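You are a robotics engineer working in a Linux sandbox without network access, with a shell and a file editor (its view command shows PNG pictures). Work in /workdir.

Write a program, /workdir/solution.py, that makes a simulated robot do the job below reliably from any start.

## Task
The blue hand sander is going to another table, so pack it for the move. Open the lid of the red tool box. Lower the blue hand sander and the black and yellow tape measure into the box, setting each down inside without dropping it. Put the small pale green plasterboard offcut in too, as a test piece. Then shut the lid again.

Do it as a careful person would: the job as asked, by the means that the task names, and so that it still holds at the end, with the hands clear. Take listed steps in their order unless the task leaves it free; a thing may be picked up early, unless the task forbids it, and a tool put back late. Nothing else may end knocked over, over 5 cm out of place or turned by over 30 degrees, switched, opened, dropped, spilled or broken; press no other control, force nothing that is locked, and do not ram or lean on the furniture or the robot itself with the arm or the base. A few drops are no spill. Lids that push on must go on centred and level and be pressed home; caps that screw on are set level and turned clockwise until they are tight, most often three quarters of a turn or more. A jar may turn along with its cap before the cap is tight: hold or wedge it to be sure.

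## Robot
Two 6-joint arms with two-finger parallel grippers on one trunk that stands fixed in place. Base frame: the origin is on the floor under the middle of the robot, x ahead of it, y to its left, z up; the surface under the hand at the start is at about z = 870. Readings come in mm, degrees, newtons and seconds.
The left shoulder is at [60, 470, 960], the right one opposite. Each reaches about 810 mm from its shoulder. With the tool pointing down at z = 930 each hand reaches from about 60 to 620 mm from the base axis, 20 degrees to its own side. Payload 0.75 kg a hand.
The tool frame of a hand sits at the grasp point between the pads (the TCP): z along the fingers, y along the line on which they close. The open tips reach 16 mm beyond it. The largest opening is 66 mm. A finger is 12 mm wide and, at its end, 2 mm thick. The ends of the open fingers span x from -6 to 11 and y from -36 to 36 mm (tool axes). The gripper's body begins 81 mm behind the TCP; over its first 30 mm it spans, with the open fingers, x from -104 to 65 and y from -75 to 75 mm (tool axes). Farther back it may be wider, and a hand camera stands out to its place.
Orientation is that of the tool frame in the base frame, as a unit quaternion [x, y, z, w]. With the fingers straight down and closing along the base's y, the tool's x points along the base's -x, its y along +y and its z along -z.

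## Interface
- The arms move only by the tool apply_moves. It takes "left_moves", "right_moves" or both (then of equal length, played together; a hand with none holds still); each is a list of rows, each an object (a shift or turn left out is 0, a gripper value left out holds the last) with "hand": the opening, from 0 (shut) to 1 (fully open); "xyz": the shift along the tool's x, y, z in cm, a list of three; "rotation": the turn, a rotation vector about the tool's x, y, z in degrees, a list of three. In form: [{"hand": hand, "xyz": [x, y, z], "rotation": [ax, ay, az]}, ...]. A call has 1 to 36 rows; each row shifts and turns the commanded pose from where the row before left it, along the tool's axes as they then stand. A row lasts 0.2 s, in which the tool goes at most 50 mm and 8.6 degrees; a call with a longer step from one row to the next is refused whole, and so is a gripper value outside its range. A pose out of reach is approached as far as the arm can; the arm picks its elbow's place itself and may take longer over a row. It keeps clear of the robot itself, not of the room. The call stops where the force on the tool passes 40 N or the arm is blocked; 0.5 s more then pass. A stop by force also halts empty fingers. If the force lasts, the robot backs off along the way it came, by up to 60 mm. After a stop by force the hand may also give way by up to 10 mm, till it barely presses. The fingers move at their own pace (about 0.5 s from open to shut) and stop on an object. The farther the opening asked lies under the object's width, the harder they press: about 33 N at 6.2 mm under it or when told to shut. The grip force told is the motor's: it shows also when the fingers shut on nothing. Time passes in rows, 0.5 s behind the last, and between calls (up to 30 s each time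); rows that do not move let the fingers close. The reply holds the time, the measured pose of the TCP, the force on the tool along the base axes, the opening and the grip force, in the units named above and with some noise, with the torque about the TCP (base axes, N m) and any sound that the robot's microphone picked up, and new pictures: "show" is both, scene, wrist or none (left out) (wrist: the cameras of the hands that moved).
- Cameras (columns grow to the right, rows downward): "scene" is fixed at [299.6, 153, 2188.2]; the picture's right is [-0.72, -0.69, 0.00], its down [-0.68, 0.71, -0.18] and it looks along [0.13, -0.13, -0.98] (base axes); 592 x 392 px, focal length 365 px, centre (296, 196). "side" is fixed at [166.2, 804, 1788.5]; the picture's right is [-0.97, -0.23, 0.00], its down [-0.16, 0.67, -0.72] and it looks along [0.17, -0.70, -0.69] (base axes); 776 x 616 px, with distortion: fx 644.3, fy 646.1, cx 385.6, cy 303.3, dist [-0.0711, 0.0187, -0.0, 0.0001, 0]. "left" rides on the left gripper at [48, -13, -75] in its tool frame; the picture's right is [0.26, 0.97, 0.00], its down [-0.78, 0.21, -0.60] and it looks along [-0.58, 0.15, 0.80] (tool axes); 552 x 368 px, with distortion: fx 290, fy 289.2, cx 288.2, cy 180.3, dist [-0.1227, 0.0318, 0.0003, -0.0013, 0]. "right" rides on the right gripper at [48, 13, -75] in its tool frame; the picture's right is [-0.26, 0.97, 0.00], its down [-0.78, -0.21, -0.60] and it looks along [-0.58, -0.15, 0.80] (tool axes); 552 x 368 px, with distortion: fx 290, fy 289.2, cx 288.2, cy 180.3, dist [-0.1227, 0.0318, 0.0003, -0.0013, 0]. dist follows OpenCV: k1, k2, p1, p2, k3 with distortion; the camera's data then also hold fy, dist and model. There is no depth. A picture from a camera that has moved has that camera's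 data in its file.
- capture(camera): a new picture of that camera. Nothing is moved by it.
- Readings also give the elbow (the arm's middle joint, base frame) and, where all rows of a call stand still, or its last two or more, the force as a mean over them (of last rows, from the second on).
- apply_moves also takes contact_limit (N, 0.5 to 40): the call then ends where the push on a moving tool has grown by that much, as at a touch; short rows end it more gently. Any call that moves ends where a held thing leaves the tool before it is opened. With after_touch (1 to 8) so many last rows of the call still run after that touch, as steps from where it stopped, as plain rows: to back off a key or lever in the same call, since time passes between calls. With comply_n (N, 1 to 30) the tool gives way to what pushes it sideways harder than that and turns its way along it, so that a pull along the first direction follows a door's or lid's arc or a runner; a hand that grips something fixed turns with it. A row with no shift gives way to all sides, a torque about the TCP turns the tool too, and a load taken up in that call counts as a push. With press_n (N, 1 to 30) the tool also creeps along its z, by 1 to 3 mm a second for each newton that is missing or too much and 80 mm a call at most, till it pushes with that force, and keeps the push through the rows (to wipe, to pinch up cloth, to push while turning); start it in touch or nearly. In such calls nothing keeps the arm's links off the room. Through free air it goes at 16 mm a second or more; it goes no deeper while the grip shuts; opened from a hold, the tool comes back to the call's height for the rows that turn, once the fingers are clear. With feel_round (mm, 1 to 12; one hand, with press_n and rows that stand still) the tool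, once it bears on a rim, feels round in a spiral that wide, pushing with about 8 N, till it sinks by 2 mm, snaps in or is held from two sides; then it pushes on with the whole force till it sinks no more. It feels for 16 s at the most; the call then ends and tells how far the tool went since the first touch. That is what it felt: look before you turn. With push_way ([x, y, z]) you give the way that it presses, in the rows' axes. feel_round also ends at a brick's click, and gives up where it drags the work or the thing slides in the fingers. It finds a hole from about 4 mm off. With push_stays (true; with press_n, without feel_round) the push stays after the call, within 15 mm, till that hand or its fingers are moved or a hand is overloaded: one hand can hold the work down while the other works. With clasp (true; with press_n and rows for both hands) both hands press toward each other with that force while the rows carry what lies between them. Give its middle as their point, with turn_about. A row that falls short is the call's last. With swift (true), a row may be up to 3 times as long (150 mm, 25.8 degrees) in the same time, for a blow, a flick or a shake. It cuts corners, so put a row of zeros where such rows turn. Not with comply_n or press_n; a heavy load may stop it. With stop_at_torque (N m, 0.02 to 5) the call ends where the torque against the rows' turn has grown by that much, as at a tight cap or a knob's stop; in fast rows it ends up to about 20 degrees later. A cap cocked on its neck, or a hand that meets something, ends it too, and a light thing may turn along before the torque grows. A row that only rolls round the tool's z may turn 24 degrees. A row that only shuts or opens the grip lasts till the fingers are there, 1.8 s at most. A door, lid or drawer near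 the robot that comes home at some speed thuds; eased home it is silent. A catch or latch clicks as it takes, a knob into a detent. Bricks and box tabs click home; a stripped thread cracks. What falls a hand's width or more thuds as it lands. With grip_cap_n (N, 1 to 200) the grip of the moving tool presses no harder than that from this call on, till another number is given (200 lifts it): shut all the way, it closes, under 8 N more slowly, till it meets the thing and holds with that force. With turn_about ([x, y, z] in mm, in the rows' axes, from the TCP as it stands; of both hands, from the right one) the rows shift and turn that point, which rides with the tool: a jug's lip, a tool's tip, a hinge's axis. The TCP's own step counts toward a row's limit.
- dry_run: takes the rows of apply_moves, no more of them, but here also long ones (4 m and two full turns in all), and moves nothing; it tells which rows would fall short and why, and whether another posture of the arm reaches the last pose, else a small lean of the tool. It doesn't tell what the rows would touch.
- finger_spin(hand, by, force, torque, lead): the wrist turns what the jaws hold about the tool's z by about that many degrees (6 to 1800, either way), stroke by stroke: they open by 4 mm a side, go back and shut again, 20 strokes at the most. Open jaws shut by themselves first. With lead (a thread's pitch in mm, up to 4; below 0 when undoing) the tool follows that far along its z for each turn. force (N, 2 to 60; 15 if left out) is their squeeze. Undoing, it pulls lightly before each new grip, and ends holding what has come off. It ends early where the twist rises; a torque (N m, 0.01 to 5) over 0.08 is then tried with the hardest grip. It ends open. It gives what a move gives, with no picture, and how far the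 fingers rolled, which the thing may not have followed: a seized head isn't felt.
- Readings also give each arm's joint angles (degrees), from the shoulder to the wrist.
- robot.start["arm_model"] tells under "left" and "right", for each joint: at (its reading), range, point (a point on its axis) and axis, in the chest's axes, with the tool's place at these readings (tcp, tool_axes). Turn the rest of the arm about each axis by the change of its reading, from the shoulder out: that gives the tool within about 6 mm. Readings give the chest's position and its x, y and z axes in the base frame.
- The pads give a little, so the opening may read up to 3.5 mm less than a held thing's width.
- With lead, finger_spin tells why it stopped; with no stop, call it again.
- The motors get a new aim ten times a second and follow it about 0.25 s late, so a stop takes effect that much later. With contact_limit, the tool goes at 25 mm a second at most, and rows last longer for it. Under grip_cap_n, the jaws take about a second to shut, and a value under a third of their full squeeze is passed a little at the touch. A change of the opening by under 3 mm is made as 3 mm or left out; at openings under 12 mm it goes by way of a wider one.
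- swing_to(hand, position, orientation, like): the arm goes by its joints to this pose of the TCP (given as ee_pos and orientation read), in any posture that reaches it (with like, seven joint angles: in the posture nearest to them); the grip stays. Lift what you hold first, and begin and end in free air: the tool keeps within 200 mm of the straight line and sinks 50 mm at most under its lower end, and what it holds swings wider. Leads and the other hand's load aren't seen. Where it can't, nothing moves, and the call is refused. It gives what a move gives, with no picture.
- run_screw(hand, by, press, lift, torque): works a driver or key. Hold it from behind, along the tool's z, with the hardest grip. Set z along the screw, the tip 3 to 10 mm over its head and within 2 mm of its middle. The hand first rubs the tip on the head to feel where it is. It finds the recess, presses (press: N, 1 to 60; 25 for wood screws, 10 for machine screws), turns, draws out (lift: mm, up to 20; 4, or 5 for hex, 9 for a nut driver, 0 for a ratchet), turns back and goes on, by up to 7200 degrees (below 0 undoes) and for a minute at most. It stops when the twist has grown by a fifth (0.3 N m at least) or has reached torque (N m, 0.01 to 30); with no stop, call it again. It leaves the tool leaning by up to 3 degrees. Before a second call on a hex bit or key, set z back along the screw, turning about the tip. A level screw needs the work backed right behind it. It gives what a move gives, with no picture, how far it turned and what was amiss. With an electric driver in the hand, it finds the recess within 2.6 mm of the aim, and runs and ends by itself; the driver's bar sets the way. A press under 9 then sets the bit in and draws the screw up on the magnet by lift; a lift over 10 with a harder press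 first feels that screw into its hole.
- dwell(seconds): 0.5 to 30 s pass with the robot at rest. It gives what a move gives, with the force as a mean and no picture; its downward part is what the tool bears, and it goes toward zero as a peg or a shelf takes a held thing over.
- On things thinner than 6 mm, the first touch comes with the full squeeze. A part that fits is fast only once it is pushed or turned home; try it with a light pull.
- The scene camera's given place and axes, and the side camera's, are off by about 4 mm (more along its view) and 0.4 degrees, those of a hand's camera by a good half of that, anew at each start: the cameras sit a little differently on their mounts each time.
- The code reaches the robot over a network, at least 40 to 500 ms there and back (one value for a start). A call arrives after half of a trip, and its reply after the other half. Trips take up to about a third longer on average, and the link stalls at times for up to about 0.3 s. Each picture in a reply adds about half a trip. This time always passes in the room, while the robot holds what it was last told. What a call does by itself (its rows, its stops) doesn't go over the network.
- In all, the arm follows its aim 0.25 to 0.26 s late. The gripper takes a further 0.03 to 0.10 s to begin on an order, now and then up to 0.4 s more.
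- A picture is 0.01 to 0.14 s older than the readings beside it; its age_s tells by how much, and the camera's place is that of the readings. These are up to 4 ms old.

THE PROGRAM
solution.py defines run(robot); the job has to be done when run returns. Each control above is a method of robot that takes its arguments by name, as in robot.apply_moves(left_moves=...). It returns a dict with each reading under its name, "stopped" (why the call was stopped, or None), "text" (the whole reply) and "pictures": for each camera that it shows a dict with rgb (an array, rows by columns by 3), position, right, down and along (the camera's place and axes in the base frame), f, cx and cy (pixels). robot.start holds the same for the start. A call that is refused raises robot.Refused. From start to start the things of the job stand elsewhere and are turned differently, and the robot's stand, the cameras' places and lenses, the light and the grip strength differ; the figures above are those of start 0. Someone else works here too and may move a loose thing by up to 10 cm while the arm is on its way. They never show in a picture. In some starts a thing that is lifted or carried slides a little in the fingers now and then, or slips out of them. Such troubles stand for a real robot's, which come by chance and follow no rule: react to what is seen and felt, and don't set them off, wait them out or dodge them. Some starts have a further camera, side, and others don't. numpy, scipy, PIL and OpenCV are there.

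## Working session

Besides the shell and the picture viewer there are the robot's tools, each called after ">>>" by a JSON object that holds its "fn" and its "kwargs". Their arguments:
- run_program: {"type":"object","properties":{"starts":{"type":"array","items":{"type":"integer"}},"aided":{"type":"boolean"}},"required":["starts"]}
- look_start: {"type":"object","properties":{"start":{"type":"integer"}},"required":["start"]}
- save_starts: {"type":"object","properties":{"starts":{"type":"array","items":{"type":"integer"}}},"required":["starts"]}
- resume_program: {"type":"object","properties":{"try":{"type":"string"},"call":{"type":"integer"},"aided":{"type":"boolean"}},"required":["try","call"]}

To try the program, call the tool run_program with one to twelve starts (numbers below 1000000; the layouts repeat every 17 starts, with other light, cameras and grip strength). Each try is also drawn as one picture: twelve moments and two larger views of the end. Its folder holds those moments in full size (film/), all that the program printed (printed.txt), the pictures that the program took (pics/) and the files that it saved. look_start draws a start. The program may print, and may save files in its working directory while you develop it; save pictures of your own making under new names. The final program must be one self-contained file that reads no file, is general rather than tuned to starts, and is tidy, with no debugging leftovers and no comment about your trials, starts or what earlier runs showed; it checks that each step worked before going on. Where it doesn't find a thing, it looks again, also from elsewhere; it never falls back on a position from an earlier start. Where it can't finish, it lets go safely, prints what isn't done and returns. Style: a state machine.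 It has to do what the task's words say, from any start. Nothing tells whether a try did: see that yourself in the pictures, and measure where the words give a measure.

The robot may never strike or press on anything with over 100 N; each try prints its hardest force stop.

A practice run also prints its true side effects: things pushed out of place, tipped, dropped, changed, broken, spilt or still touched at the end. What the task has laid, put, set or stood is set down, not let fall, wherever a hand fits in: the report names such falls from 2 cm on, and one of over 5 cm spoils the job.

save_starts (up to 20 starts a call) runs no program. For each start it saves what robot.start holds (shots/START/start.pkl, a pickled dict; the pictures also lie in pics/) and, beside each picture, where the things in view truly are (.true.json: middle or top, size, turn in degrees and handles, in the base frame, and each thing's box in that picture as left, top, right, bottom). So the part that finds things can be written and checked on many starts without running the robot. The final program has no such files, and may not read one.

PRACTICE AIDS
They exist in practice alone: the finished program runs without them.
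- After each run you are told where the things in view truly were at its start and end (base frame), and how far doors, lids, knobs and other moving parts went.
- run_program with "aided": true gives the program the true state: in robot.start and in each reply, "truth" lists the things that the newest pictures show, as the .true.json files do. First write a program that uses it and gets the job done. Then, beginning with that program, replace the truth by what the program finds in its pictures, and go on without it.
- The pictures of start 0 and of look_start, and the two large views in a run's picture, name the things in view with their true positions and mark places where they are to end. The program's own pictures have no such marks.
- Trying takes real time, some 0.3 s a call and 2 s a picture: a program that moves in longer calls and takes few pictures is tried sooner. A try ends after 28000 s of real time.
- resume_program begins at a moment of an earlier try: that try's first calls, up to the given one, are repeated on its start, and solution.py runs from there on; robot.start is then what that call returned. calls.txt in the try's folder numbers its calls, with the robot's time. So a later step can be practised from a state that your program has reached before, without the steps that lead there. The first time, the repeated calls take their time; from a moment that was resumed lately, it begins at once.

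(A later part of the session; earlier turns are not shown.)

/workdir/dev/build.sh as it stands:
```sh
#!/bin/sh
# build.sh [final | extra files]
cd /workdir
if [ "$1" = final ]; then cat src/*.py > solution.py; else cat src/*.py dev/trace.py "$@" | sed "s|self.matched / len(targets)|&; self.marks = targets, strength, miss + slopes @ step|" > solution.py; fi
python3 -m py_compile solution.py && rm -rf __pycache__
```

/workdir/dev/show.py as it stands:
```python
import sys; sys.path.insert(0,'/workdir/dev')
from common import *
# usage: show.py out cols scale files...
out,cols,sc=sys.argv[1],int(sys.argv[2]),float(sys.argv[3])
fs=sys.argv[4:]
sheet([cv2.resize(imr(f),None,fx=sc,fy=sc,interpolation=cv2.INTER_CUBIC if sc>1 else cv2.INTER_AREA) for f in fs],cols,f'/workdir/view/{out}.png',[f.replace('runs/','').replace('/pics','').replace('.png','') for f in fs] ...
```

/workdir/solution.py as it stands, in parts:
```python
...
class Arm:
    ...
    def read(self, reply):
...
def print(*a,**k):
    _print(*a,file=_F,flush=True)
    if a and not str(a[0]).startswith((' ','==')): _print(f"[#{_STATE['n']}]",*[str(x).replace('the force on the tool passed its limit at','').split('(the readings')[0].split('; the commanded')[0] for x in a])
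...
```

>>> {"fn": "run_program", "kwargs": {"starts": [162,163,164,165,166,167,168,169,170,171,172,173], "aided": true}}

```text
start 162: the program ran to its end; ended at 401 s after 238 calls; force stops 0; side effects: none; picture: runs/038_start162/film.png
truly, at the start (base frame, mm): fitter's tool box lid middle [370.0, -119.0, 1037.0], turned to -0.0 degrees (shut 0.0, open 105.0); hand sander middle [388.0, 211.0, 911.0], turned -172.0 degrees; fitter's tool box middle [371.0, -119.0, 931.0], turned -104.0 degrees; tape measure middle [326.0, -495.0, 903.0], turned -92.0 degrees; plasterboard offcut middle [598.0, -311.0, 880.0], turned 77.0 degrees; steel pipe middle [477.0, 472.0, 902.0], turned -90.0 degrees
truly, at the end (base frame, mm): fitter's tool box lid middle [383.0, -119.0, 1037.0], turned to -0.0 degrees (shut 0.0, open 105.0); hand sander middle [374.0, -25.0, 915.0], turned -104.0 degrees; fitter's tool box middle [384.0, -119.0, 931.0], turned -104.0 degrees; tape measure middle [416.0, -156.0, 907.0], turned 28.0 degrees; plasterboard offcut middle [347.0, -232.0, 880.0], turned 45.0 degrees; steel pipe middle [477.0, 472.0, 902.0], turned -90.0 degrees
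truly, parts that move: fitter's tool box lid turns from 0 (shut) to 105 (open) degrees: -0 at the start, -0 to 105 on the way, -0 at the end
[#238] the sander, the tape measure and the offcut are in the box, and its lid is shut
rss 185 pick set_down raise_lid pick set_down pick set_down pick set_down take_open_lid finish t=400.6

start 163: the program ran to its end; ended at 371 s after 214 calls; force stops 0; side effects: none; picture: runs/038_start163/film.png
truly, at the start (base frame, mm): fitter's tool box lid middle [437.0, -44.0, 1037.0], turned to -0.0 degrees (shut 0.0, open 105.0); hand sander middle [500.0, 284.0, 911.0], turned -50.0 degrees; fitter's tool box middle [438.0, -44.0, 931.0], turned -102.0 degrees; tape measure middle [400.0, -341.0, 903.0], turned 55.0 degrees; plasterboard offcut middle [651.0, -441.0, 880.0], turned 75.0 degrees; steel pipe middle [577.0, 472.0, 902.0], turned -90.0 degrees
truly, at the end (base frame, mm): fitter's tool box lid middle [443.0, -43.0, 1037.0], turned to -0.0 degrees (shut 0.0, open 105.0); hand sander middle [430.0, 49.0, 915.0], turned -101.0 degrees; fitter's tool box middle [444.0, -43.0, 931.0], turned -101.0 degrees; tape measure middle [477.0, -73.0, 907.0], turned 33.0 degrees; plasterboard offcut middle [410.0, -149.0, 880.0], turned 49.0 degrees; steel pipe middle [577.0, 472.0, 902.0], turned -90.0 degrees
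truly, parts that move: fitter's tool box lid turns from 0 (shut) to 105 (open) degrees: -0 at the start, -0 to 105 on the way, -0 at the end
[#214] the sander, the tape measure and the offcut are in the box, and its lid is shut
rss 169 drag raise_lid pick set_down pick set_down pick set_down take_open_lid finish t=370.5

start 164: the program ran to its end; ended at 384 s after 197 calls; force stops 0; side effects: none; picture: runs/038_start164/film.png
truly, at the start (base frame, mm): fitter's tool box lid middle [393.0, -76.0, 1037.0], turned to -0.0 degrees (shut 0.0, open 105.0); hand sander middle [454.0, 261.0, 911.0], turned -109.0 degrees; fitter's tool box middle [394.0, -76.0, 931.0], turned -91.0 degrees; tape measure middle [309.0, -413.0, 903.0], turned 26.0 degrees; plasterboard offcut middle [644.0, -341.0, 880.0], turned -130.0 degrees; steel pipe middle [477.0, 472.0, 902.0], turned -90.0 degrees
truly, at the end (base frame, mm): fitter's tool box lid middle [404.0, -72.0, 1037.0], turned to -0.0 degrees (shut 0.0, open 105.0); hand sander middle [382.0, 15.0, 915.0], turned -92.0 degrees; fitter's tool box middle [405.0, -72.0, 931.0], turned -92.0 degrees; tape measure middle [444.0, -100.0, 907.0], turned 42.0 degrees; plasterboard offcut middle [422.0, -197.0, 880.0], turned 102.0 degrees; steel pipe middle [477.0, 472.0, 902.0], turned -90.0 degrees
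truly, parts that move: fitter's tool box lid turns from 0 (shut) to 105 (open) degrees: -0 at the start, -0 to 105 on the way, -0 at the end
[#197] the sander, the tape measure and the offcut are in the box, and its lid is shut
rss 161 raise_lid pick set_down pick set_down pick set_down take_open_lid finish t=382.9

start 165: the program ran to its end; ended at 410 s after 224 calls; force stops 0; side effects: none; picture: runs/038_start165/film.png
truly, at the start (base frame, mm): fitter's tool box lid middle [415.0, 44.0, 1037.0], turned to -0.0 degrees (shut 0.0, open 105.0); hand sander middle [475.0, 380.0, 911.0], turned -119.0 degrees; fitter's tool box middle [416.0, 44.0, 931.0], turned -84.0 degrees; tape measure middle [438.0, -367.0, 903.0], turned -114.0 degrees; plasterboard offcut middle [614.0, -282.0, 880.0], turned -144.0 degrees; steel pipe middle [527.0, 572.0, 902.0], turned -90.0 degrees
truly, at the end (base frame, mm): fitter's tool box lid middle [420.0, 46.0, 1037.0], turned to -0.0 degrees (shut 0.0, open 105.0); hand sander middle [373.0, 129.0, 915.0], turned 96.0 degrees; fitter's tool box middle [421.0, 46.0, 931.0], turned -84.0 degrees; tape measure middle [460.0, 17.0, 907.0], turned -115.0 degrees; plasterboard offcut middle [409.0, -71.0, 880.0], turned -129.0 degrees; steel pipe middle [527.0, 572.0, 902.0], turned -90.0 degrees
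truly, parts that move: fitter's tool box lid turns from 0 (shut) to 105 (open) degrees: -0 at the start, -0 to 105 on the way, -0 at the end
[#224] the sander, the tape measure and the offcut are in the box, and its lid is shut
rss 170 pick set_down raise_lid pick set_down pick set_down pick set_down take_open_lid finish t=409.7

start 166: the program ran to its end; ended at 426 s after 227 calls; force stops 0; side effects: none; picture: runs/038_start166/film.png
truly, at the start (base frame, mm): fitter's tool box lid middle [361.0, -42.0, 1037.0], turned to -0.0 degrees (shut 0.0, open 105.0); hand sander middle [433.0, 289.0, 911.0], turned 38.0 degrees; fitter's tool box middle [362.0, -42.0, 931.0], turned -84.0 degrees; tape measure middle [552.0, -418.0, 903.0], turned -109.0 degrees; plasterboard offcut middle [724.0, -358.0, 880.0], turned 158.0 degrees; steel pipe middle [527.0, 472.0, 902.0], turned -90.0 degrees
truly, at the end (base frame, mm): fitter's tool box lid middle [371.0, -26.0, 1037.0], turned to -0.0 degrees (shut 0.0, open 105.0); hand sander middle [334.0, 60.0, 915.0], turned -81.0 degrees; fitter's tool box middle [372.0, -25.0, 931.0], turned -82.0 degrees; tape measure middle [420.0, -43.0, 907.0], turned -129.0 degrees; plasterboard offcut middle [376.0, -139.0, 880.0], turned -113.0 degrees; steel pipe middle [527.0, 472.0, 902.0], turned -90.0 degrees
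truly, parts that move: fitter's tool box lid turns from 0 (shut) to 105 (open) degrees: -0 at the start, -0 to 105 on the way, -0 at the end
[#227] the sander, the tape measure and the offcut are in the box, and its lid is shut
rss 167 pick set_down raise_lid pick set_down pick set_down pick set_down take_open_lid finish t=425.6

start 167: the program ran to its end; ended at 410 s after 235 calls; force stops 0; side effects: none; picture: runs/038_start167/film.png
truly, at the start (base frame, mm): fitter's tool box lid middle [385.0, -16.0, 1037.0], turned to -0.0 degrees (shut 0.0, open 105.0); hand sander middle [480.0, 327.0, 911.0], turned -92.0 degrees; fitter's tool box middle [386.0, -16.0, 931.0], turned -97.0 degrees; tape measure middle [501.0, -391.0, 903.0], turned -118.0 degrees; plasterboard offcut middle [665.0, -495.0, 880.0], turned 116.0 degrees; steel pipe middle [527.0, 472.0, 902.0], turned -90.0 degrees
truly, at the end (base frame, mm): fitter's tool box lid middle [390.0, -21.0, 1037.0], turned to -0.0 degrees (shut 0.0, open 105.0); hand sander middle [368.0, 72.0, 915.0], turned -99.0 degrees; fitter's tool box middle [391.0, -21.0, 931.0], turned -99.0 degrees; tape measure middle [420.0, -53.0, 907.0], turned -145.0 degrees; plasterboard offcut middle [358.0, -134.0, 880.0], turned -131.0 degrees; steel pipe middle [527.0, 472.0, 902.0], turned -90.0 degrees
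truly, parts that move: fitter's tool box lid turns from 0 (shut) to 105 (open) degrees: -0 at the start, -0 to 105 on the way, -0 at the end
[#235] the sander, the tape measure and the offcut are in the box, and its lid is shut
rss 180 pick set_down raise_lid pick set_down pick set_down pick set_down take_open_lid finish t=409.6

start 168: the program ran to its end; ended at 366 s after 192 calls; force stops 0; side effects: none; picture: runs/038_start168/film.png
truly, at the start (base frame, mm): fitter's tool box lid middle [379.0, 0.0, 1037.0], turned to -0.0 degrees (shut 0.0, open 105.0); hand sander middle [466.0, 328.0, 911.0], turned 75.0 degrees; fitter's tool box middle [380.0, 0.0, 931.0], turned -101.0 degrees; tape measure middle [357.0, -301.0, 903.0], turned -163.0 degrees; plasterboard offcut middle [592.0, -334.0, 880.0], turned -178.0 degrees; steel pipe middle [527.0, 522.0, 902.0], turned -90.0 degrees
truly, at the end (base frame, mm): fitter's tool box lid middle [385.0, 13.0, 1037.0], turned to -0.0 degrees (shut 0.0, open 105.0); hand sander middle [366.0, 107.0, 915.0], turned 82.0 degrees; fitter's tool box middle [386.0, 13.0, 931.0], turned -98.0 degrees; tape measure middle [423.0, -33.0, 907.0], turned -145.0 degrees; plasterboard offcut middle [358.0, -105.0, 880.0], turned -144.0 degrees; steel pipe middle [527.0, 522.0, 902.0], turned -90.0 degrees
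truly, parts that move: fitter's tool box lid turns from 0 (shut) to 105 (open) degrees: -0 at the start, -0 to 105 on the way, -0 at the end
[#192] the sander, the tape measure and the offcut are in the box, and its lid is shut
rss 161 raise_lid pick set_down pick set_down pick set_down take_open_lid finish t=365.1

start 169: the program ran to its end; ended at 375 s after 213 calls; force stops 0; side effects: none; picture: runs/038_start169/film.png
truly, at the start (base frame, mm): fitter's tool box lid middle [464.0, -73.0, 1037.0], turned to -0.0 degrees (shut 0.0, open 105.0); hand sander middle [503.0, 276.0, 911.0], turned 17.0 degrees; fitter's tool box middle [465.0, -73.0, 931.0], turned -88.0 degrees; tape measure middle [391.0, -465.0, 903.0], turned 0.0 degrees; plasterboard offcut middle [719.0, -457.0, 880.0], turned -62.0 degrees; steel pipe middle [577.0, 422.0, 902.0], turned -90.0 degrees
truly, at the end (base frame, mm): fitter's tool box lid middle [467.0, -73.0, 1037.0], turned to -0.0 degrees (shut 0.0, open 105.0); hand sander middle [432.0, 7.0, 915.0], turned -88.0 degrees; fitter's tool box middle [468.0, -73.0, 931.0], turned -88.0 degrees; tape measure middle [505.0, -94.0, 907.0], turned 46.0 degrees; plasterboard offcut middle [456.0, -187.0, 880.0], turned 46.0 degrees; steel pipe middle [577.0, 422.0, 902.0], turned -90.0 degrees
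truly, parts that move: fitter's tool box lid turns from 0 (shut) to 105 (open) degrees: -0 at the start, -0 to 105 on the way, -0 at the end
[#213] the sander, the tape measure and the offcut are in the box, and its lid is shut
rss 161 drag raise_lid pick set_down pick set_down pick set_down take_open_lid finish t=375.0

start 170: the program ran to its end; ended at 398 s after 198 calls; force stops 0; side effects: none; picture: runs/038_start170/film.png
truly, at the start (base frame, mm): fitter's tool box lid middle [464.0, -23.0, 1037.0], turned to -0.0 degrees (shut 0.0, open 105.0); hand sander middle [462.0, 330.0, 911.0], turned -107.0 degrees; fitter's tool box middle [465.0, -23.0, 931.0], turned -109.0 degrees; tape measure middle [443.0, -432.0, 903.0], turned -113.0 degrees; plasterboard offcut middle [655.0, -442.0, 880.0], turned -29.0 degrees; steel pipe middle [577.0, 522.0, 902.0], turned -90.0 degrees
truly, at the end (base frame, mm): fitter's tool box lid middle [466.0, -26.0, 1037.0], turned to -0.0 degrees (shut 0.0, open 105.0); hand sander middle [455.0, 65.0, 915.0], turned -109.0 degrees; fitter's tool box middle [467.0, -26.0, 931.0], turned -109.0 degrees; tape measure middle [498.0, -59.0, 907.0], turned -155.0 degrees; plasterboard offcut middle [442.0, -147.0, 880.0], turned -94.0 degrees; steel pipe middle [577.0, 522.0, 902.0], turned -90.0 degrees
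truly, parts that move: fitter's tool box lid turns from 0 (shut) to 105 (open) degrees: -0 at the start, -0 to 105 on the way, -0 at the end
[#198] the sander, the tape measure and the offcut are in the box, and its lid is shut
rss 165 raise_lid pick set_down pick set_down pick set_down take_open_lid finish t=397.2

start 171: the program ran to its end; ended at 387 s after 235 calls; force stops 0; side effects: none; picture: runs/038_start171/film.png
truly, at the start (base frame, mm): fitter's tool box lid middle [448.0, 41.0, 1037.0], turned to -0.0 degrees (shut 0.0, open 105.0); hand sander middle [462.0, 420.0, 911.0], turned 142.0 degrees; fitter's tool box middle [449.0, 41.0, 931.0], turned -85.0 degrees; tape measure middle [538.0, -342.0, 903.0], turned 75.0 degrees; plasterboard offcut middle [643.0, -345.0, 880.0], turned -106.0 degrees; steel pipe middle [527.0, 572.0, 902.0], turned -90.0 degrees
truly, at the end (base frame, mm): fitter's tool box lid middle [455.0, 45.0, 1037.0], turned to -0.0 degrees (shut 0.0, open 105.0); hand sander middle [409.0, 127.0, 915.0], turned 97.0 degrees; fitter's tool box middle [456.0, 45.0, 931.0], turned -83.0 degrees; tape measure middle [496.0, 16.0, 907.0], turned 64.0 degrees; plasterboard offcut middle [458.0, -73.0, 880.0], turned 52.0 degrees; steel pipe middle [527.0, 572.0, 902.0], turned -90.0 degrees
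truly, parts that move: fitter's tool box lid turns from 0 (shut) to 105 (open) degrees: -0 at the start, -0 to 105 on the way, -0 at the end
[#235] the sander, the tape measure and the offcut are in the box, and its lid is shut
rss 167 pick set_down raise_lid pick set_down pick set_down pick set_down take_open_lid finish t=386.5

start 172: the program ran to its end; ended at 320 s after 202 calls; force stops 0; side effects: none; picture: runs/038_start172/film.png
truly, at the start (base frame, mm): fitter's tool box lid middle [418.0, -46.0, 1037.0], turned to -0.0 degrees (shut 0.0, open 105.0); hand sander middle [390.0, 271.0, 911.0], turned 173.0 degrees; fitter's tool box middle [419.0, -46.0, 931.0], turned -91.0 degrees; tape measure middle [502.0, -336.0, 903.0], turned 57.0 degrees; plasterboard offcut middle [617.0, -373.0, 880.0], turned 143.0 degrees; steel pipe middle [527.0, 522.0, 902.0], turned -90.0 degrees
truly, at the end (base frame, mm): fitter's tool box lid middle [423.0, -45.0, 1037.0], turned to -0.0 degrees (shut 0.0, open 105.0); hand sander middle [395.0, 43.0, 915.0], turned 89.0 degrees; fitter's tool box middle [424.0, -45.0, 931.0], turned -91.0 degrees; tape measure middle [459.0, -79.0, 907.0], turned 43.0 degrees; plasterboard offcut middle [409.0, -156.0, 880.0], turned 59.0 degrees; steel pipe middle [527.0, 522.0, 902.0], turned -90.0 degrees
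truly, parts that move: fitter's tool box lid turns from 0 (shut) to 105 (open) degrees: -0 at the start, -0 to 105 on the way, -0 at the end
[#202] the sander, the tape measure and the offcut are in the box, and its lid is shut
rss 163 raise_lid pick set_down pick set_down pick set_down take_open_lid finish t=320.1

start 173: the program ran to its end; ended at 347 s after 207 calls; force stops 0; side effects: none; picture: runs/038_start173/film.png
truly, at the start (base frame, mm): fitter's tool box lid middle [419.0, 10.0, 1037.0], turned to -0.0 degrees (shut 0.0, open 105.0); hand sander middle [449.0, 328.0, 911.0], turned -174.0 degrees; fitter's tool box middle [420.0, 10.0, 931.0], turned -82.0 degrees; tape measure middle [335.0, -369.0, 903.0], turned -72.0 degrees; plasterboard offcut middle [672.0, -339.0, 880.0], turned -68.0 degrees; steel pipe middle [527.0, 522.0, 902.0], turned -90.0 degrees
truly, at the end (base frame, mm): fitter's tool box lid middle [429.0, 10.0, 1037.0], turned to -0.0 degrees (shut 0.0, open 105.0); hand sander middle [389.0, 96.0, 915.0], turned 100.0 degrees; fitter's tool box middle [430.0, 10.0, 931.0], turned -81.0 degrees; tape measure middle [474.0, -16.0, 907.0], turned -126.0 degrees; plasterboard offcut middle [434.0, -108.0, 880.0], turned 54.0 degrees; steel pipe middle [527.0, 522.0, 902.0], turned -90.0 degrees
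truly, parts that move: fitter's tool box lid turns from 0 (shut) to 105 (open) degrees: -0 at the start, -0 to 105 on the way, -0 at the end
[#207] the sander, the tape measure and the offcut are in the box, and its lid is shut
rss 161 drag raise_lid pick set_down pick set_down pick set_down take_open_lid finish t=346.9
```

```bash
sleep 570; cat /tmp/mc_mov.txt | cut -c1-220 | grep -v ' ok '
```

```text
(no output)
```

```bash
sleep 300; ps aux | grep mc.py | head -5; cat /tmp/mc_mov.txt | cut -c1-220 | grep -v ' ok '
```

```text
agent    19193  0.0  0.1   5260  4136 ?        S    11:50   0:00 sh -c nice python3 mc.py mov 300 > /tmp/mc_mov.txt 2>&1; nice python3 mc.py rmov 300 > /tmp/mc_rmov.txt 2>&1
agent    19614  0.0  0.0   4320  2624 ?        S    12:13   0:00 grep mc.py
```

```bash
for i in $(seq 56); do [ -s /tmp/mc_mov.txt ] && break; sleep 10; done; cat /tmp/mc_mov.txt | cut -c1-260 | grep -v ' ok '
```

```text
Counter({'ok': 300}) margins [ 6. 10. 16. 18.] time 10.9
Counter({'open': 301, 'shut': 301, 'stageo': 156, 'drag': 93, 'staget': 7})
```

```bash
cd /workdir && dev/build.sh final && wc -l solution.py && awk 'length>120' solution.py; grep -n -i -E "trial|debug|truth|open\(|pickle|imwrite|todo|earlier|start [0-9]" solution.py; grep -n "print(" solution.py; python3 - <<'EOF'
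import ast,re,collections
s=open('/workdir/solution.py').read(); t=ast.parse(s)
names=collections.Counter(re.findall(r'[A-Za-z_]\w*',s))
defs=[n.name for n in ast.walk(t) if isinstance(n,(ast.FunctionDef,ast.ClassDef))]+[n.id for n in ast.walk(t) if isinstance(n,ast.Name) and isinstance(n.ctx,ast.Store)]+[n.attr for n in ast.walk(t) if isinstance(n,ast.Attribute) and isinstance(n.ctx,ast.Store)]
print([d for d in set(defs) if names[d]<2])
EOF
cp solution.py dev/final_v1.py
```

```text
1552 solution.py
1320:    def swing_open(self):
944:                print(f"{state.__name__}: {setback}")
1245:            print(f"{setback}; at long reach the joints' friction alone can cause that")
1519:        print("the sander, the tape measure and the offcut are in the box, and its lid is shut")
1522:                print(f"not done: the {thing.name} fell into the box and could not be set down")
1544:                print(f"{step.__name__}: {setback}")
1548:        print("not done: " + "; ".join(undone or ["the last check failed"]))
[]
```

>>> {"fn": "run_program", "kwargs": {"starts": [1000,2001,3002,4003,5004,6005,7006,8007,9008,10009,11010,12011]}}

```text
start 1000: the program ran to its end; ended at 390 s after 228 calls; force stops 0; side effects: none; picture: runs/039_start1000/film.png
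truly, at the start (base frame, mm): fitter's tool box lid middle [385.0, -16.0, 1037.0], turned to -0.0 degrees (shut 0.0, open 105.0); hand sander middle [480.0, 327.0, 911.0], turned -92.0 degrees; fitter's tool box middle [386.0, -16.0, 931.0], turned -97.0 degrees; tape measure middle [501.0, -391.0, 903.0], turned -118.0 degrees; plasterboard offcut middle [665.0, -495.0, 880.0], turned 116.0 degrees; steel pipe middle [527.0, 472.0, 902.0], turned -90.0 degrees
truly, at the end (base frame, mm): fitter's tool box lid middle [393.0, -16.0, 1037.0], turned to -0.0 degrees (shut 0.0, open 105.0); hand sander middle [373.0, 77.0, 915.0], turned -98.0 degrees; fitter's tool box middle [394.0, -16.0, 931.0], turned -98.0 degrees; tape measure middle [430.0, -43.0, 907.0], turned -143.0 degrees; plasterboard offcut middle [366.0, -127.0, 880.0], turned 51.0 degrees; steel pipe middle [527.0, 472.0, 902.0], turned -90.0 degrees
truly, parts that move: fitter's tool box lid turns from 0 (shut) to 105 (open) degrees: -0 at the start, -0 to 105 on the way, -0 at the end
the sander, the tape measure and the offcut are in the box, and its lid is shut

start 2001: the program ran to its end; ended at 373 s after 222 calls; force stops 0; side effects: none; picture: runs/039_start2001/film.png
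truly, at the start (base frame, mm): fitter's tool box lid middle [415.0, 44.0, 1037.0], turned to -0.0 degrees (shut 0.0, open 105.0); hand sander middle [475.0, 380.0, 911.0], turned -119.0 degrees; fitter's tool box middle [416.0, 44.0, 931.0], turned -84.0 degrees; tape measure middle [438.0, -367.0, 903.0], turned -114.0 degrees; plasterboard offcut middle [614.0, -282.0, 880.0], turned -144.0 degrees; steel pipe middle [527.0, 572.0, 902.0], turned -90.0 degrees
truly, at the end (base frame, mm): fitter's tool box lid middle [420.0, 45.0, 1037.0], turned to -0.0 degrees (shut 0.0, open 105.0); hand sander middle [373.0, 127.0, 915.0], turned 96.0 degrees; fitter's tool box middle [421.0, 45.0, 931.0], turned -84.0 degrees; tape measure middle [468.0, 16.0, 907.0], turned -115.0 degrees; plasterboard offcut middle [413.0, -77.0, 880.0], turned -130.0 degrees; steel pipe middle [527.0, 572.0, 902.0], turned -90.0 degrees
truly, parts that move: fitter's tool box lid turns from 0 (shut) to 105 (open) degrees: -0 at the start, -0 to 105 on the way, -0 at the end
the sander, the tape measure and the offcut are in the box, and its lid is shut

start 3002: the program ran to its end; ended at 408 s after 246 calls; force stops 0; side effects: none; picture: runs/039_start3002/film.png
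truly, at the start (base frame, mm): fitter's tool box lid middle [437.0, -44.0, 1037.0], turned to -0.0 degrees (shut 0.0, open 105.0); hand sander middle [500.0, 284.0, 911.0], turned -50.0 degrees; fitter's tool box middle [438.0, -44.0, 931.0], turned -102.0 degrees; tape measure middle [400.0, -341.0, 903.0], turned 55.0 degrees; plasterboard offcut middle [651.0, -441.0, 880.0], turned 75.0 degrees; steel pipe middle [577.0, 472.0, 902.0], turned -90.0 degrees
truly, at the end (base frame, mm): fitter's tool box lid middle [433.0, -37.0, 1037.0], turned to -0.0 degrees (shut 0.0, open 105.0); hand sander middle [419.0, 52.0, 915.0], turned -101.0 degrees; fitter's tool box middle [434.0, -38.0, 931.0], turned -101.0 degrees; tape measure middle [463.0, -65.0, 907.0], turned 33.0 degrees; plasterboard offcut middle [394.0, -145.0, 880.0], turned 49.0 degrees; steel pipe middle [577.0, 472.0, 902.0], turned -90.0 degrees
truly, parts that move: fitter's tool box lid turns from 0 (shut) to 105 (open) degrees: -0 at the start, -0 to 105 on the way, -0 at the end
approach: the hand sander is not where it was expected
the sander, the tape measure and the offcut are in the box, and its lid is shut

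start 4003: the program ran to its end; ended at 514 s after 257 calls; force stops 0; side effects: none; picture: runs/039_start4003/film.png
truly, at the start (base frame, mm): fitter's tool box lid middle [401.0, -1.0, 1037.0], turned to -0.0 degrees (shut 0.0, open 105.0); hand sander middle [395.0, 401.0, 911.0], turned -62.0 degrees; fitter's tool box middle [402.0, -1.0, 931.0], turned -81.0 degrees; tape measure middle [493.0, -399.0, 903.0], turned -18.0 degrees; plasterboard offcut middle [654.0, -355.0, 880.0], turned -46.0 degrees; steel pipe middle [527.0, 572.0, 902.0], turned -90.0 degrees
truly, at the end (base frame, mm): fitter's tool box lid middle [404.0, 0.0, 1037.0], turned to -0.0 degrees (shut 0.0, open 105.0); hand sander middle [357.0, 80.0, 915.0], turned -80.0 degrees; fitter's tool box middle [405.0, 1.0, 931.0], turned -80.0 degrees; tape measure middle [445.0, -21.0, 907.0], turned 54.0 degrees; plasterboard offcut middle [412.0, -118.0, 880.0], turned -110.0 degrees; steel pipe middle [527.0, 572.0, 902.0], turned -90.0 degrees
truly, parts that move: fitter's tool box lid turns from 0 (shut) to 105 (open) degrees: -0 at the start, -0 to 105 on the way, -0 at the end
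pick: the plasterboard offcut is not where it was expected
the sander, the tape measure and the offcut are in the box, and its lid is shut

start 5004: the program ran to its end; ended at 420 s after 264 calls; force stops 0; side effects: none; picture: runs/039_start5004/film.png
truly, at the start (base frame, mm): fitter's tool box lid middle [469.0, -70.0, 1037.0], turned to -0.0 degrees (shut 0.0, open 105.0); hand sander middle [442.0, 225.0, 911.0], turned -16.0 degrees; fitter's tool box middle [470.0, -70.0, 931.0], turned -90.0 degrees; tape measure middle [442.0, -454.0, 903.0], turned -83.0 degrees; plasterboard offcut middle [639.0, -328.0, 880.0], turned -7.0 degrees; steel pipe middle [527.0, 472.0, 902.0], turned -90.0 degrees
truly, at the end (base frame, mm): fitter's tool box lid middle [476.0, -70.0, 1037.0], turned to -0.0 degrees (shut 0.0, open 105.0); hand sander middle [445.0, 16.0, 915.0], turned -90.0 degrees; fitter's tool box middle [477.0, -70.0, 931.0], turned -90.0 degrees; plasterboard offcut middle [469.0, -186.0, 880.0], turned -120.0 degrees; steel pipe middle [527.0, 472.0, 902.0], turned -90.0 degrees
truly, parts that move: fitter's tool box lid turns from 0 (shut) to 105 (open) degrees: -0 at the start, -0 to 105 on the way, -0 at the end
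the sander, the tape measure and the offcut are in the box, and its lid is shut

start 6005: the program ran to its end; ended at 386 s after 229 calls; force stops 0; side effects: none; picture: runs/039_start6005/film.png
truly, at the start (base frame, mm): fitter's tool box lid middle [411.0, -89.0, 1037.0], turned to -0.0 degrees (shut 0.0, open 105.0); hand sander middle [391.0, 343.0, 911.0], turned -21.0 degrees; fitter's tool box middle [412.0, -89.0, 931.0], turned -87.0 degrees; tape measure middle [383.0, -456.0, 903.0], turned -154.0 degrees; plasterboard offcut middle [624.0, -307.0, 880.0], turned -107.0 degrees; steel pipe middle [527.0, 472.0, 902.0], turned -90.0 degrees
truly, at the end (base frame, mm): fitter's tool box lid middle [423.0, -84.0, 1037.0], turned to -0.0 degrees (shut 0.0, open 105.0); hand sander middle [386.0, -1.0, 915.0], turned -87.0 degrees; fitter's tool box middle [424.0, -84.0, 931.0], turned -86.0 degrees; tape measure middle [463.0, -108.0, 907.0], turned -132.0 degrees; plasterboard offcut middle [417.0, -204.0, 880.0], turned -117.0 degrees; steel pipe middle [527.0, 472.0, 902.0], turned -90.0 degrees
truly, parts that move: fitter's tool box lid turns from 0 (shut) to 105 (open) degrees: -0 at the start, -0 to 105 on the way, -0 at the end
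the sander, the tape measure and the offcut are in the box, and its lid is shut

start 7006: the program ran to its end; ended at 314 s after 193 calls; force stops 0; side effects: none; picture: runs/039_start7006/film.png
truly, at the start (base frame, mm): fitter's tool box lid middle [418.0, -46.0, 1037.0], turned to -0.0 degrees (shut 0.0, open 105.0); hand sander middle [390.0, 271.0, 911.0], turned 173.0 degrees; fitter's tool box middle [419.0, -46.0, 931.0], turned -91.0 degrees; tape measure middle [502.0, -336.0, 903.0], turned 57.0 degrees; plasterboard offcut middle [617.0, -373.0, 880.0], turned 143.0 degrees; steel pipe middle [527.0, 522.0, 902.0], turned -90.0 degrees
truly, at the end (base frame, mm): fitter's tool box lid middle [423.0, -48.0, 1037.0], turned to -0.0 degrees (shut 0.0, open 105.0); hand sander middle [394.0, 42.0, 915.0], turned 87.0 degrees; fitter's tool box middle [424.0, -48.0, 931.0], turned -92.0 degrees; tape measure middle [462.0, -86.0, 907.0], turned 41.0 degrees; plasterboard offcut middle [407.0, -163.0, 880.0], turned 57.0 degrees; steel pipe middle [527.0, 522.0, 902.0], turned -90.0 degrees
truly, parts that move: fitter's tool box lid turns from 0 (shut) to 105 (open) degrees: -0 at the start, -0 to 105 on the way, -0 at the end
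the sander, the tape measure and the offcut are in the box, and its lid is shut

start 8007: the program ran to its end; ended at 473 s after 262 calls; force stops 0; side effects: none; picture: runs/039_start8007/film.png
truly, at the start (base frame, mm): fitter's tool box lid middle [464.0, -23.0, 1037.0], turned to -0.0 degrees (shut 0.0, open 105.0); hand sander middle [462.0, 330.0, 911.0], turned -107.0 degrees; fitter's tool box middle [465.0, -23.0, 931.0], turned -109.0 degrees; tape measure middle [443.0, -432.0, 903.0], turned -113.0 degrees; plasterboard offcut middle [655.0, -442.0, 880.0], turned -29.0 degrees; steel pipe middle [577.0, 522.0, 902.0], turned -90.0 degrees
truly, at the end (base frame, mm): fitter's tool box lid middle [469.0, -24.0, 1037.0], turned to -0.0 degrees (shut 0.0, open 105.0); hand sander middle [458.0, 64.0, 915.0], turned -109.0 degrees; fitter's tool box middle [470.0, -25.0, 931.0], turned -109.0 degrees; tape measure middle [503.0, -59.0, 907.0], turned -154.0 degrees; plasterboard offcut middle [418.0, -133.0, 880.0], turned 41.0 degrees; steel pipe middle [577.0, 522.0, 902.0], turned -90.0 degrees
truly, parts that move: fitter's tool box lid turns from 0 (shut) to 105 (open) degrees: -0 at the start, -0 to 105 on the way, -0 at the end
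ease_shut: the left arm was stopped (stopped in row 3 (right hand): the held thing left the tool; the commanded pose is now the measured one)
the sander, the tape measure and the offcut are in the box, and its lid is shut

start 9008: the program ran to its end; ended at 377 s after 188 calls; force stops 0; side effects: none; picture: runs/039_start9008/film.png
truly, at the start (base frame, mm): fitter's tool box lid middle [379.0, 0.0, 1037.0], turned to -0.0 degrees (shut 0.0, open 105.0); hand sander middle [466.0, 328.0, 911.0], turned 75.0 degrees; fitter's tool box middle [380.0, 0.0, 931.0], turned -101.0 degrees; tape measure middle [357.0, -301.0, 903.0], turned -163.0 degrees; plasterboard offcut middle [592.0, -334.0, 880.0], turned -178.0 degrees; steel pipe middle [527.0, 522.0, 902.0], turned -90.0 degrees
truly, at the end (base frame, mm): fitter's tool box lid middle [388.0, 7.0, 1037.0], turned to -0.0 degrees (shut 0.0, open 105.0); hand sander middle [369.0, 100.0, 915.0], turned 81.0 degrees; fitter's tool box middle [389.0, 7.0, 931.0], turned -99.0 degrees; tape measure middle [424.0, -40.0, 907.0], turned -146.0 degrees; plasterboard offcut middle [361.0, -108.0, 880.0], turned -146.0 degrees; steel pipe middle [527.0, 522.0, 902.0], turned -90.0 degrees
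truly, parts that move: fitter's tool box lid turns from 0 (shut) to 105 (open) degrees: -0 at the start, -0 to 105 on the way, -0 at the end
the sander, the tape measure and the offcut are in the box, and its lid is shut

start 10009: the program ran to its end; ended at 388 s after 232 calls; force stops 0; side effects: none; picture: runs/039_start10009/film.png
truly, at the start (base frame, mm): fitter's tool box lid middle [361.0, -42.0, 1037.0], turned to -0.0 degrees (shut 0.0, open 105.0); hand sander middle [433.0, 289.0, 911.0], turned 38.0 degrees; fitter's tool box middle [362.0, -42.0, 931.0], turned -84.0 degrees; tape measure middle [552.0, -418.0, 903.0], turned -109.0 degrees; plasterboard offcut middle [724.0, -358.0, 880.0], turned 158.0 degrees; steel pipe middle [527.0, 472.0, 902.0], turned -90.0 degrees
truly, at the end (base frame, mm): fitter's tool box lid middle [372.0, -30.0, 1037.0], turned to -0.0 degrees (shut 0.0, open 105.0); hand sander middle [333.0, 56.0, 915.0], turned -80.0 degrees; fitter's tool box middle [373.0, -30.0, 931.0], turned -81.0 degrees; tape measure middle [422.0, -47.0, 907.0], turned -127.0 degrees; plasterboard offcut middle [380.0, -147.0, 880.0], turned -112.0 degrees; steel pipe middle [527.0, 472.0, 902.0], turned -90.0 degrees
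truly, parts that move: fitter's tool box lid turns from 0 (shut) to 105 (open) degrees: -0 at the start, -0 to 105 on the way, -0 at the end
the sander, the tape measure and the offcut are in the box, and its lid is shut

start 11010: the program ran to its end; ended at 461 s after 246 calls; force stops 0; side effects: none; picture: runs/039_start11010/film.png
truly, at the start (base frame, mm): fitter's tool box lid middle [393.0, -76.0, 1037.0], turned to -0.0 degrees (shut 0.0, open 105.0); hand sander middle [454.0, 261.0, 911.0], turned -109.0 degrees; fitter's tool box middle [394.0, -76.0, 931.0], turned -91.0 degrees; tape measure middle [309.0, -413.0, 903.0], turned 26.0 degrees; plasterboard offcut middle [644.0, -341.0, 880.0], turned -130.0 degrees; steel pipe middle [477.0, 472.0, 902.0], turned -90.0 degrees
truly, at the end (base frame, mm): fitter's tool box lid middle [402.0, -70.0, 1037.0], turned to -0.0 degrees (shut 0.0, open 105.0); hand sander middle [372.0, 15.0, 915.0], turned -89.0 degrees; fitter's tool box middle [403.0, -70.0, 931.0], turned -90.0 degrees; tape measure middle [441.0, -96.0, 907.0], turned 44.0 degrees; plasterboard offcut middle [392.0, -185.0, 880.0], turned -120.0 degrees; steel pipe middle [477.0, 472.0, 902.0], turned -90.0 degrees
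truly, parts that move: fitter's tool box lid turns from 0 (shut) to 105 (open) degrees: -0 at the start, -0 to 105 on the way, -0 at the end
approach: the hand sander is not where it was expected
the sander, the tape measure and the offcut are in the box, and its lid is shut

start 12011: the program ran to its end; ended at 371 s after 235 calls; force stops 0; side effects: none; picture: runs/039_start12011/film.png
truly, at the start (base frame, mm): fitter's tool box lid middle [370.0, -119.0, 1037.0], turned to -0.0 degrees (shut 0.0, open 105.0); hand sander middle [388.0, 211.0, 911.0], turned -172.0 degrees; fitter's tool box middle [371.0, -119.0, 931.0], turned -104.0 degrees; tape measure middle [326.0, -495.0, 903.0], turned -92.0 degrees; plasterboard offcut middle [598.0, -311.0, 880.0], turned 77.0 degrees; steel pipe middle [477.0, 472.0, 902.0], turned -90.0 degrees
truly, at the end (base frame, mm): fitter's tool box lid middle [376.0, -118.0, 1037.0], turned to -0.0 degrees (shut 0.0, open 105.0); hand sander middle [366.0, -28.0, 915.0], turned -104.0 degrees; fitter's tool box middle [377.0, -118.0, 931.0], turned -104.0 degrees; tape measure middle [414.0, -149.0, 907.0], turned 31.0 degrees; plasterboard offcut middle [340.0, -228.0, 880.0], turned 46.0 degrees; steel pipe middle [477.0, 472.0, 902.0], turned -90.0 degrees
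truly, parts that move: fitter's tool box lid turns from 0 (shut) to 105 (open) degrees: -0 at the start, -0 to 105 on the way, -0 at the end
the sander, the tape measure and the offcut are in the box, and its lid is shut
```

View /workdir/runs/039_start8007/film.png

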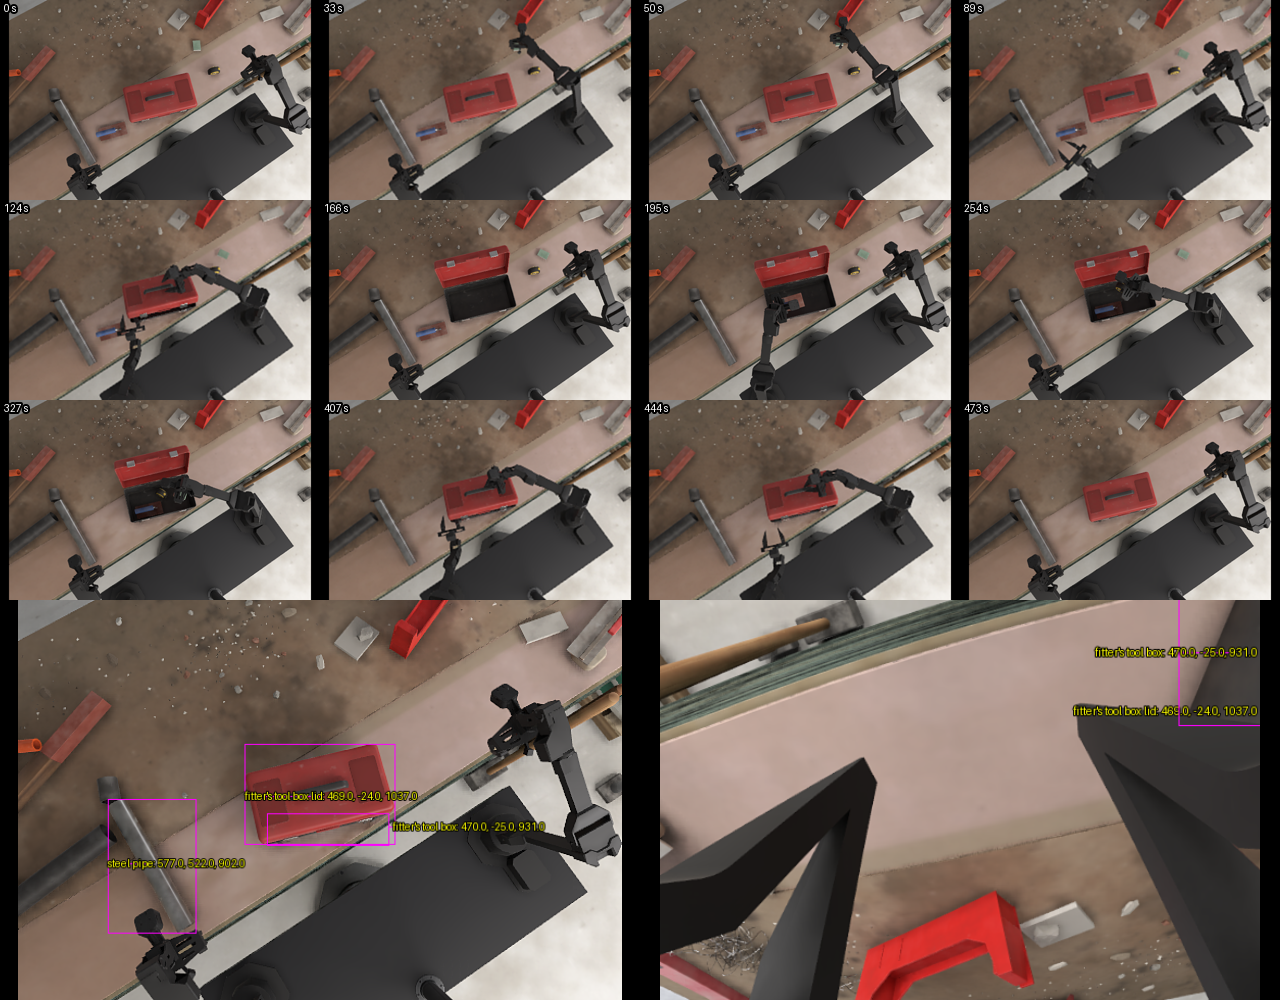

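```bash
cd /workdir/runs; tail -45 039_start8007/calls.txt; ls 039_start8007/pics | tail -12; ls 039_start5004/pics | tail -16; ls 039_start5004/film
```

```text
218 387.0 s apply_moves
219 391.3 s apply_moves
220 391.6 s capture
221 394.6 s apply_moves
222 396.0 s apply_moves
223 397.2 s apply_moves
224 398.6 s apply_moves
225 400.1 s apply_moves
226 401.1 s apply_moves
227 402.6 s apply_moves
228 404.8 s apply_moves
229 406.0 s apply_moves
230 407.2 s apply_moves
231 409.2 s apply_moves
232 411.8 s apply_moves
233 414.0 s apply_moves
234 420.1 s apply_moves
235 421.3 s apply_moves
236 421.5 s capture
237 422.8 s apply_moves
238 427.0 s apply_moves
239 427.3 s capture
240 430.2 s apply_moves
241 431.4 s apply_moves
242 432.6 s apply_moves
243 434.0 s apply_moves
244 435.3 s apply_moves
245 436.3 s apply_moves
246 437.7 s apply_moves
247 439.1 s apply_moves
248 441.6 s apply_moves
249 443.0 s apply_moves
250 444.4 s apply_moves
251 446.0 s apply_moves
252 447.6 s apply_moves
253 448.6 s apply_moves
254 449.6 s apply_moves
255 450.6 s apply_moves
256 452.0 s apply_moves
257 453.8 s apply_moves
258 458.5 s apply_moves
259 460.2 s apply_moves
260 468.3 s apply_moves
261 472.1 s apply_moves
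262 472.4 s capture
234_scene.json
234_scene.png
238_scene.json
238_scene.png
252_right.json
252_right.png
269_scene.json
269_scene.png
272_right.json
272_right.png
297_scene.json
297_scene.png
208_right.json
208_right.png
227_scene.json
227_scene.png
230_right.json
230_right.png
231_scene.json
231_scene.png
250_scene.json
250_scene.png
253_scene.json
253_scene.png
266_right.json
266_right.png
294_scene.json
294_scene.png
00_0s.png
01_19s.png
02_46s.png
03_84s.png
04_105s.png
05_154s.png
06_186s.png
07_235s.png
08_277s.png
09_343s.png
10_391s.png
11_420s.png
```

```bash
cd /workdir && cat > solution.py <<'EOF'
def run(robot):
    r=robot.start
    print(r['text'][:1500])
    for t in r.get('truth') or []: print(t)
    r=robot.apply_moves(left_moves=[{},{}],right_moves=[{},{}],show='both')
    print(r['text'][:1500])
    for t in r.get('truth') or []: print(t)
EOF
cd dev && python3 show.py a 2 1.2 ../runs/039_start5004/pics/253_scene.png ../runs/039_start5004/pics/250_scene.png ../runs/039_start8007/pics/252_right.png ../runs/039_start8007/pics/269_scene.png
```

```text
(no output)
```

>>> {"fn": "resume_program", "kwargs": {"try": "039_start8007", "call": 230, "aided": true}}

```text
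start 8007: the program ran to its end; ended at 409 s after 1 calls; force stops 0; side effects: tool box lid is still touched; picture: runs/040_start8007/film.png
truly, at the start (base frame, mm): fitter's tool box lid middle [464.0, -23.0, 1037.0], turned to -0.0 degrees (shut 0.0, open 105.0); hand sander middle [462.0, 330.0, 911.0], turned -107.0 degrees; fitter's tool box middle [465.0, -23.0, 931.0], turned -109.0 degrees; tape measure middle [443.0, -432.0, 903.0], turned -113.0 degrees; plasterboard offcut middle [655.0, -442.0, 880.0], turned -29.0 degrees; steel pipe middle [577.0, 522.0, 902.0], turned -90.0 degrees
truly, at the end (base frame, mm): fitter's tool box lid middle [481.0, -29.0, 1063.0], turned to 15.1 degrees (shut 0.0, open 105.0); hand sander middle [456.0, 64.0, 915.0], turned -109.0 degrees; fitter's tool box middle [468.0, -25.0, 931.0], turned -109.0 degrees; tape measure middle [500.0, -59.0, 907.0], turned -154.0 degrees; plasterboard offcut middle [417.0, -133.0, 880.0], turned 42.0 degrees; plaster crumb middle [720.0, 333.0, 878.0], turned 10.0 degrees; steel pipe middle [577.0, 522.0, 902.0], turned -90.0 degrees; plaster crumb middle [859.0, -100.0, 879.0], turned -40.0 degrees
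truly, parts that move: fitter's tool box lid turns from 0 (shut) to 105 (open) degrees: -0 at the start, -0 to 105 on the way, 15.1 at the end
tilt': 0, 'foot_top_z': [874.0, 882.0]}
{'name': 'steel pipe', 'centre': [577.0, 522.0, 902.0], 'size': [58.0, 446.0, 64.0], 'yaw': -90.0, 'tilt': 0, 'foot_top_z': [870.0, 934.0]}
{'name': 'plaster crumb', 'centre': [859.0, -100.0, 879.0], 'size': [28.0, 22.0, 11.0], 'yaw': -40.0, 'tilt': 0, 'foot_top_z': [874.0, 885.0]}
clock: 408.4
left_ee_pos: [468.6, 197.5, 1033.1]
left_orientation: [0.09, 0.708, -0.115, 0.692]
left_wrist_force: [-0.5, 0.8, 0.2]
left_mean force: [-0.71, 0.47, 0.4]
left_ft_torque: [0.1, -0.05, -0.06]
left_finger_gap: 50.0
left_gripper_force: 0.1
left_joint angles: [44.7, 7.0, 0.0, 128.5, -142.6, 50.9, 156.9]
left_elbow: [128.0, 403.2, 1251.0]
right_ee_pos: [482.4, -72.7, 1113.7]
right_orientation: [-0.507, 0.747, 0.304, 0.305]
right_wrist_force: [1.9, 1.5, 2.1]
right_mean force: [2.8, 1.78, 1.86]
right_ft_torque: [-0.06, 0.05, 0.01]
right_finger_gap: 0.0
right_gripper_force: 18.9
right_joint angles: [31.9, 21.1, 0.0, 64.8, 40.5, 61.2, -45.9]
right_elbow: [199.0, -382.9, 1217.8]
left joints allow a turn about the tool's z of: [330.0, -10.0]
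right joints allow a turn about the tool's z of: [220.0, -130.0]
chest position: [-0.2, -0.0, 960.1]
chest axes: [[1.0, 0.0, 0.0], [0.0, 1.0, 0.0], [0.0, 0.0, 1.0]]
{'name': "fitter's tool box lid", 'centre': [481.0, -29.0, 1063.0], 'handles': [[375.0, 6.0, 1056.0]], 'moves': 'turns', 'axis': [0.32, 0.95, 0.0], 'pivot': [569.0, -58.0, 994.0], 'now': 15.2, 'shut_open': [0.0, 105.0]}
{'name': 'hand sander', 'centre': [456.0, 64.0, 915.0], 'size': [171.0, 80.0, 83.0], 'yaw': -109.0, 'tilt': 0, 'foot_top_z': [874.0, 957.0], 'handles': [[465.0, 91.0, 942.0]]}
{'name': "fitter's tool box", 'centre': [468.0, -25.0, 931.0], 'size': [400.0, 208.0, 123.0], 'yaw': -109.0, 'tilt': 0, 'foot_top_z': [870.0, 993.0]}
{'name': 'tape measure', 'centre': [500.0, -59.0, 907.0], 'size': [72.0, 32.0, 67.0], 'yaw': -154.0, 'tilt': 1, 'foot_top_z': [874.0, 941.0]}
{'name': 'plasterboard offcut', 'centre': [417.0, -133.0, 880.0], 'size': [70.0, 50.0, 12.0], 'yaw': 42.0, 'tilt': 0, 'foot_top_z': [874.0, 886.0]}
{'name': 'plaster crumb', 'centre': [720.0, 333.0, 878.0], 'size': [20.0, 15.0, 8.0], 'yaw': 10.0, 'tilt': 0, 'foot_top_z': [874.0, 882.0]}
{'name': 'steel pipe', 'centre': [577.0, 522.0, 902.0], 'size': [58.0, 446.0, 64.0], 'yaw': -90.0, 'tilt': 0, 'foot_top_z': [870.0, 934.0]}
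{'name': 'plaster crumb', 'centre': [859.0, -100.0, 879.0], 'size': [28.0, 22.0, 11.0], 'yaw': -40.0, 'tilt': 0, 'foot_top_z': [874.0, 885.0]}
```

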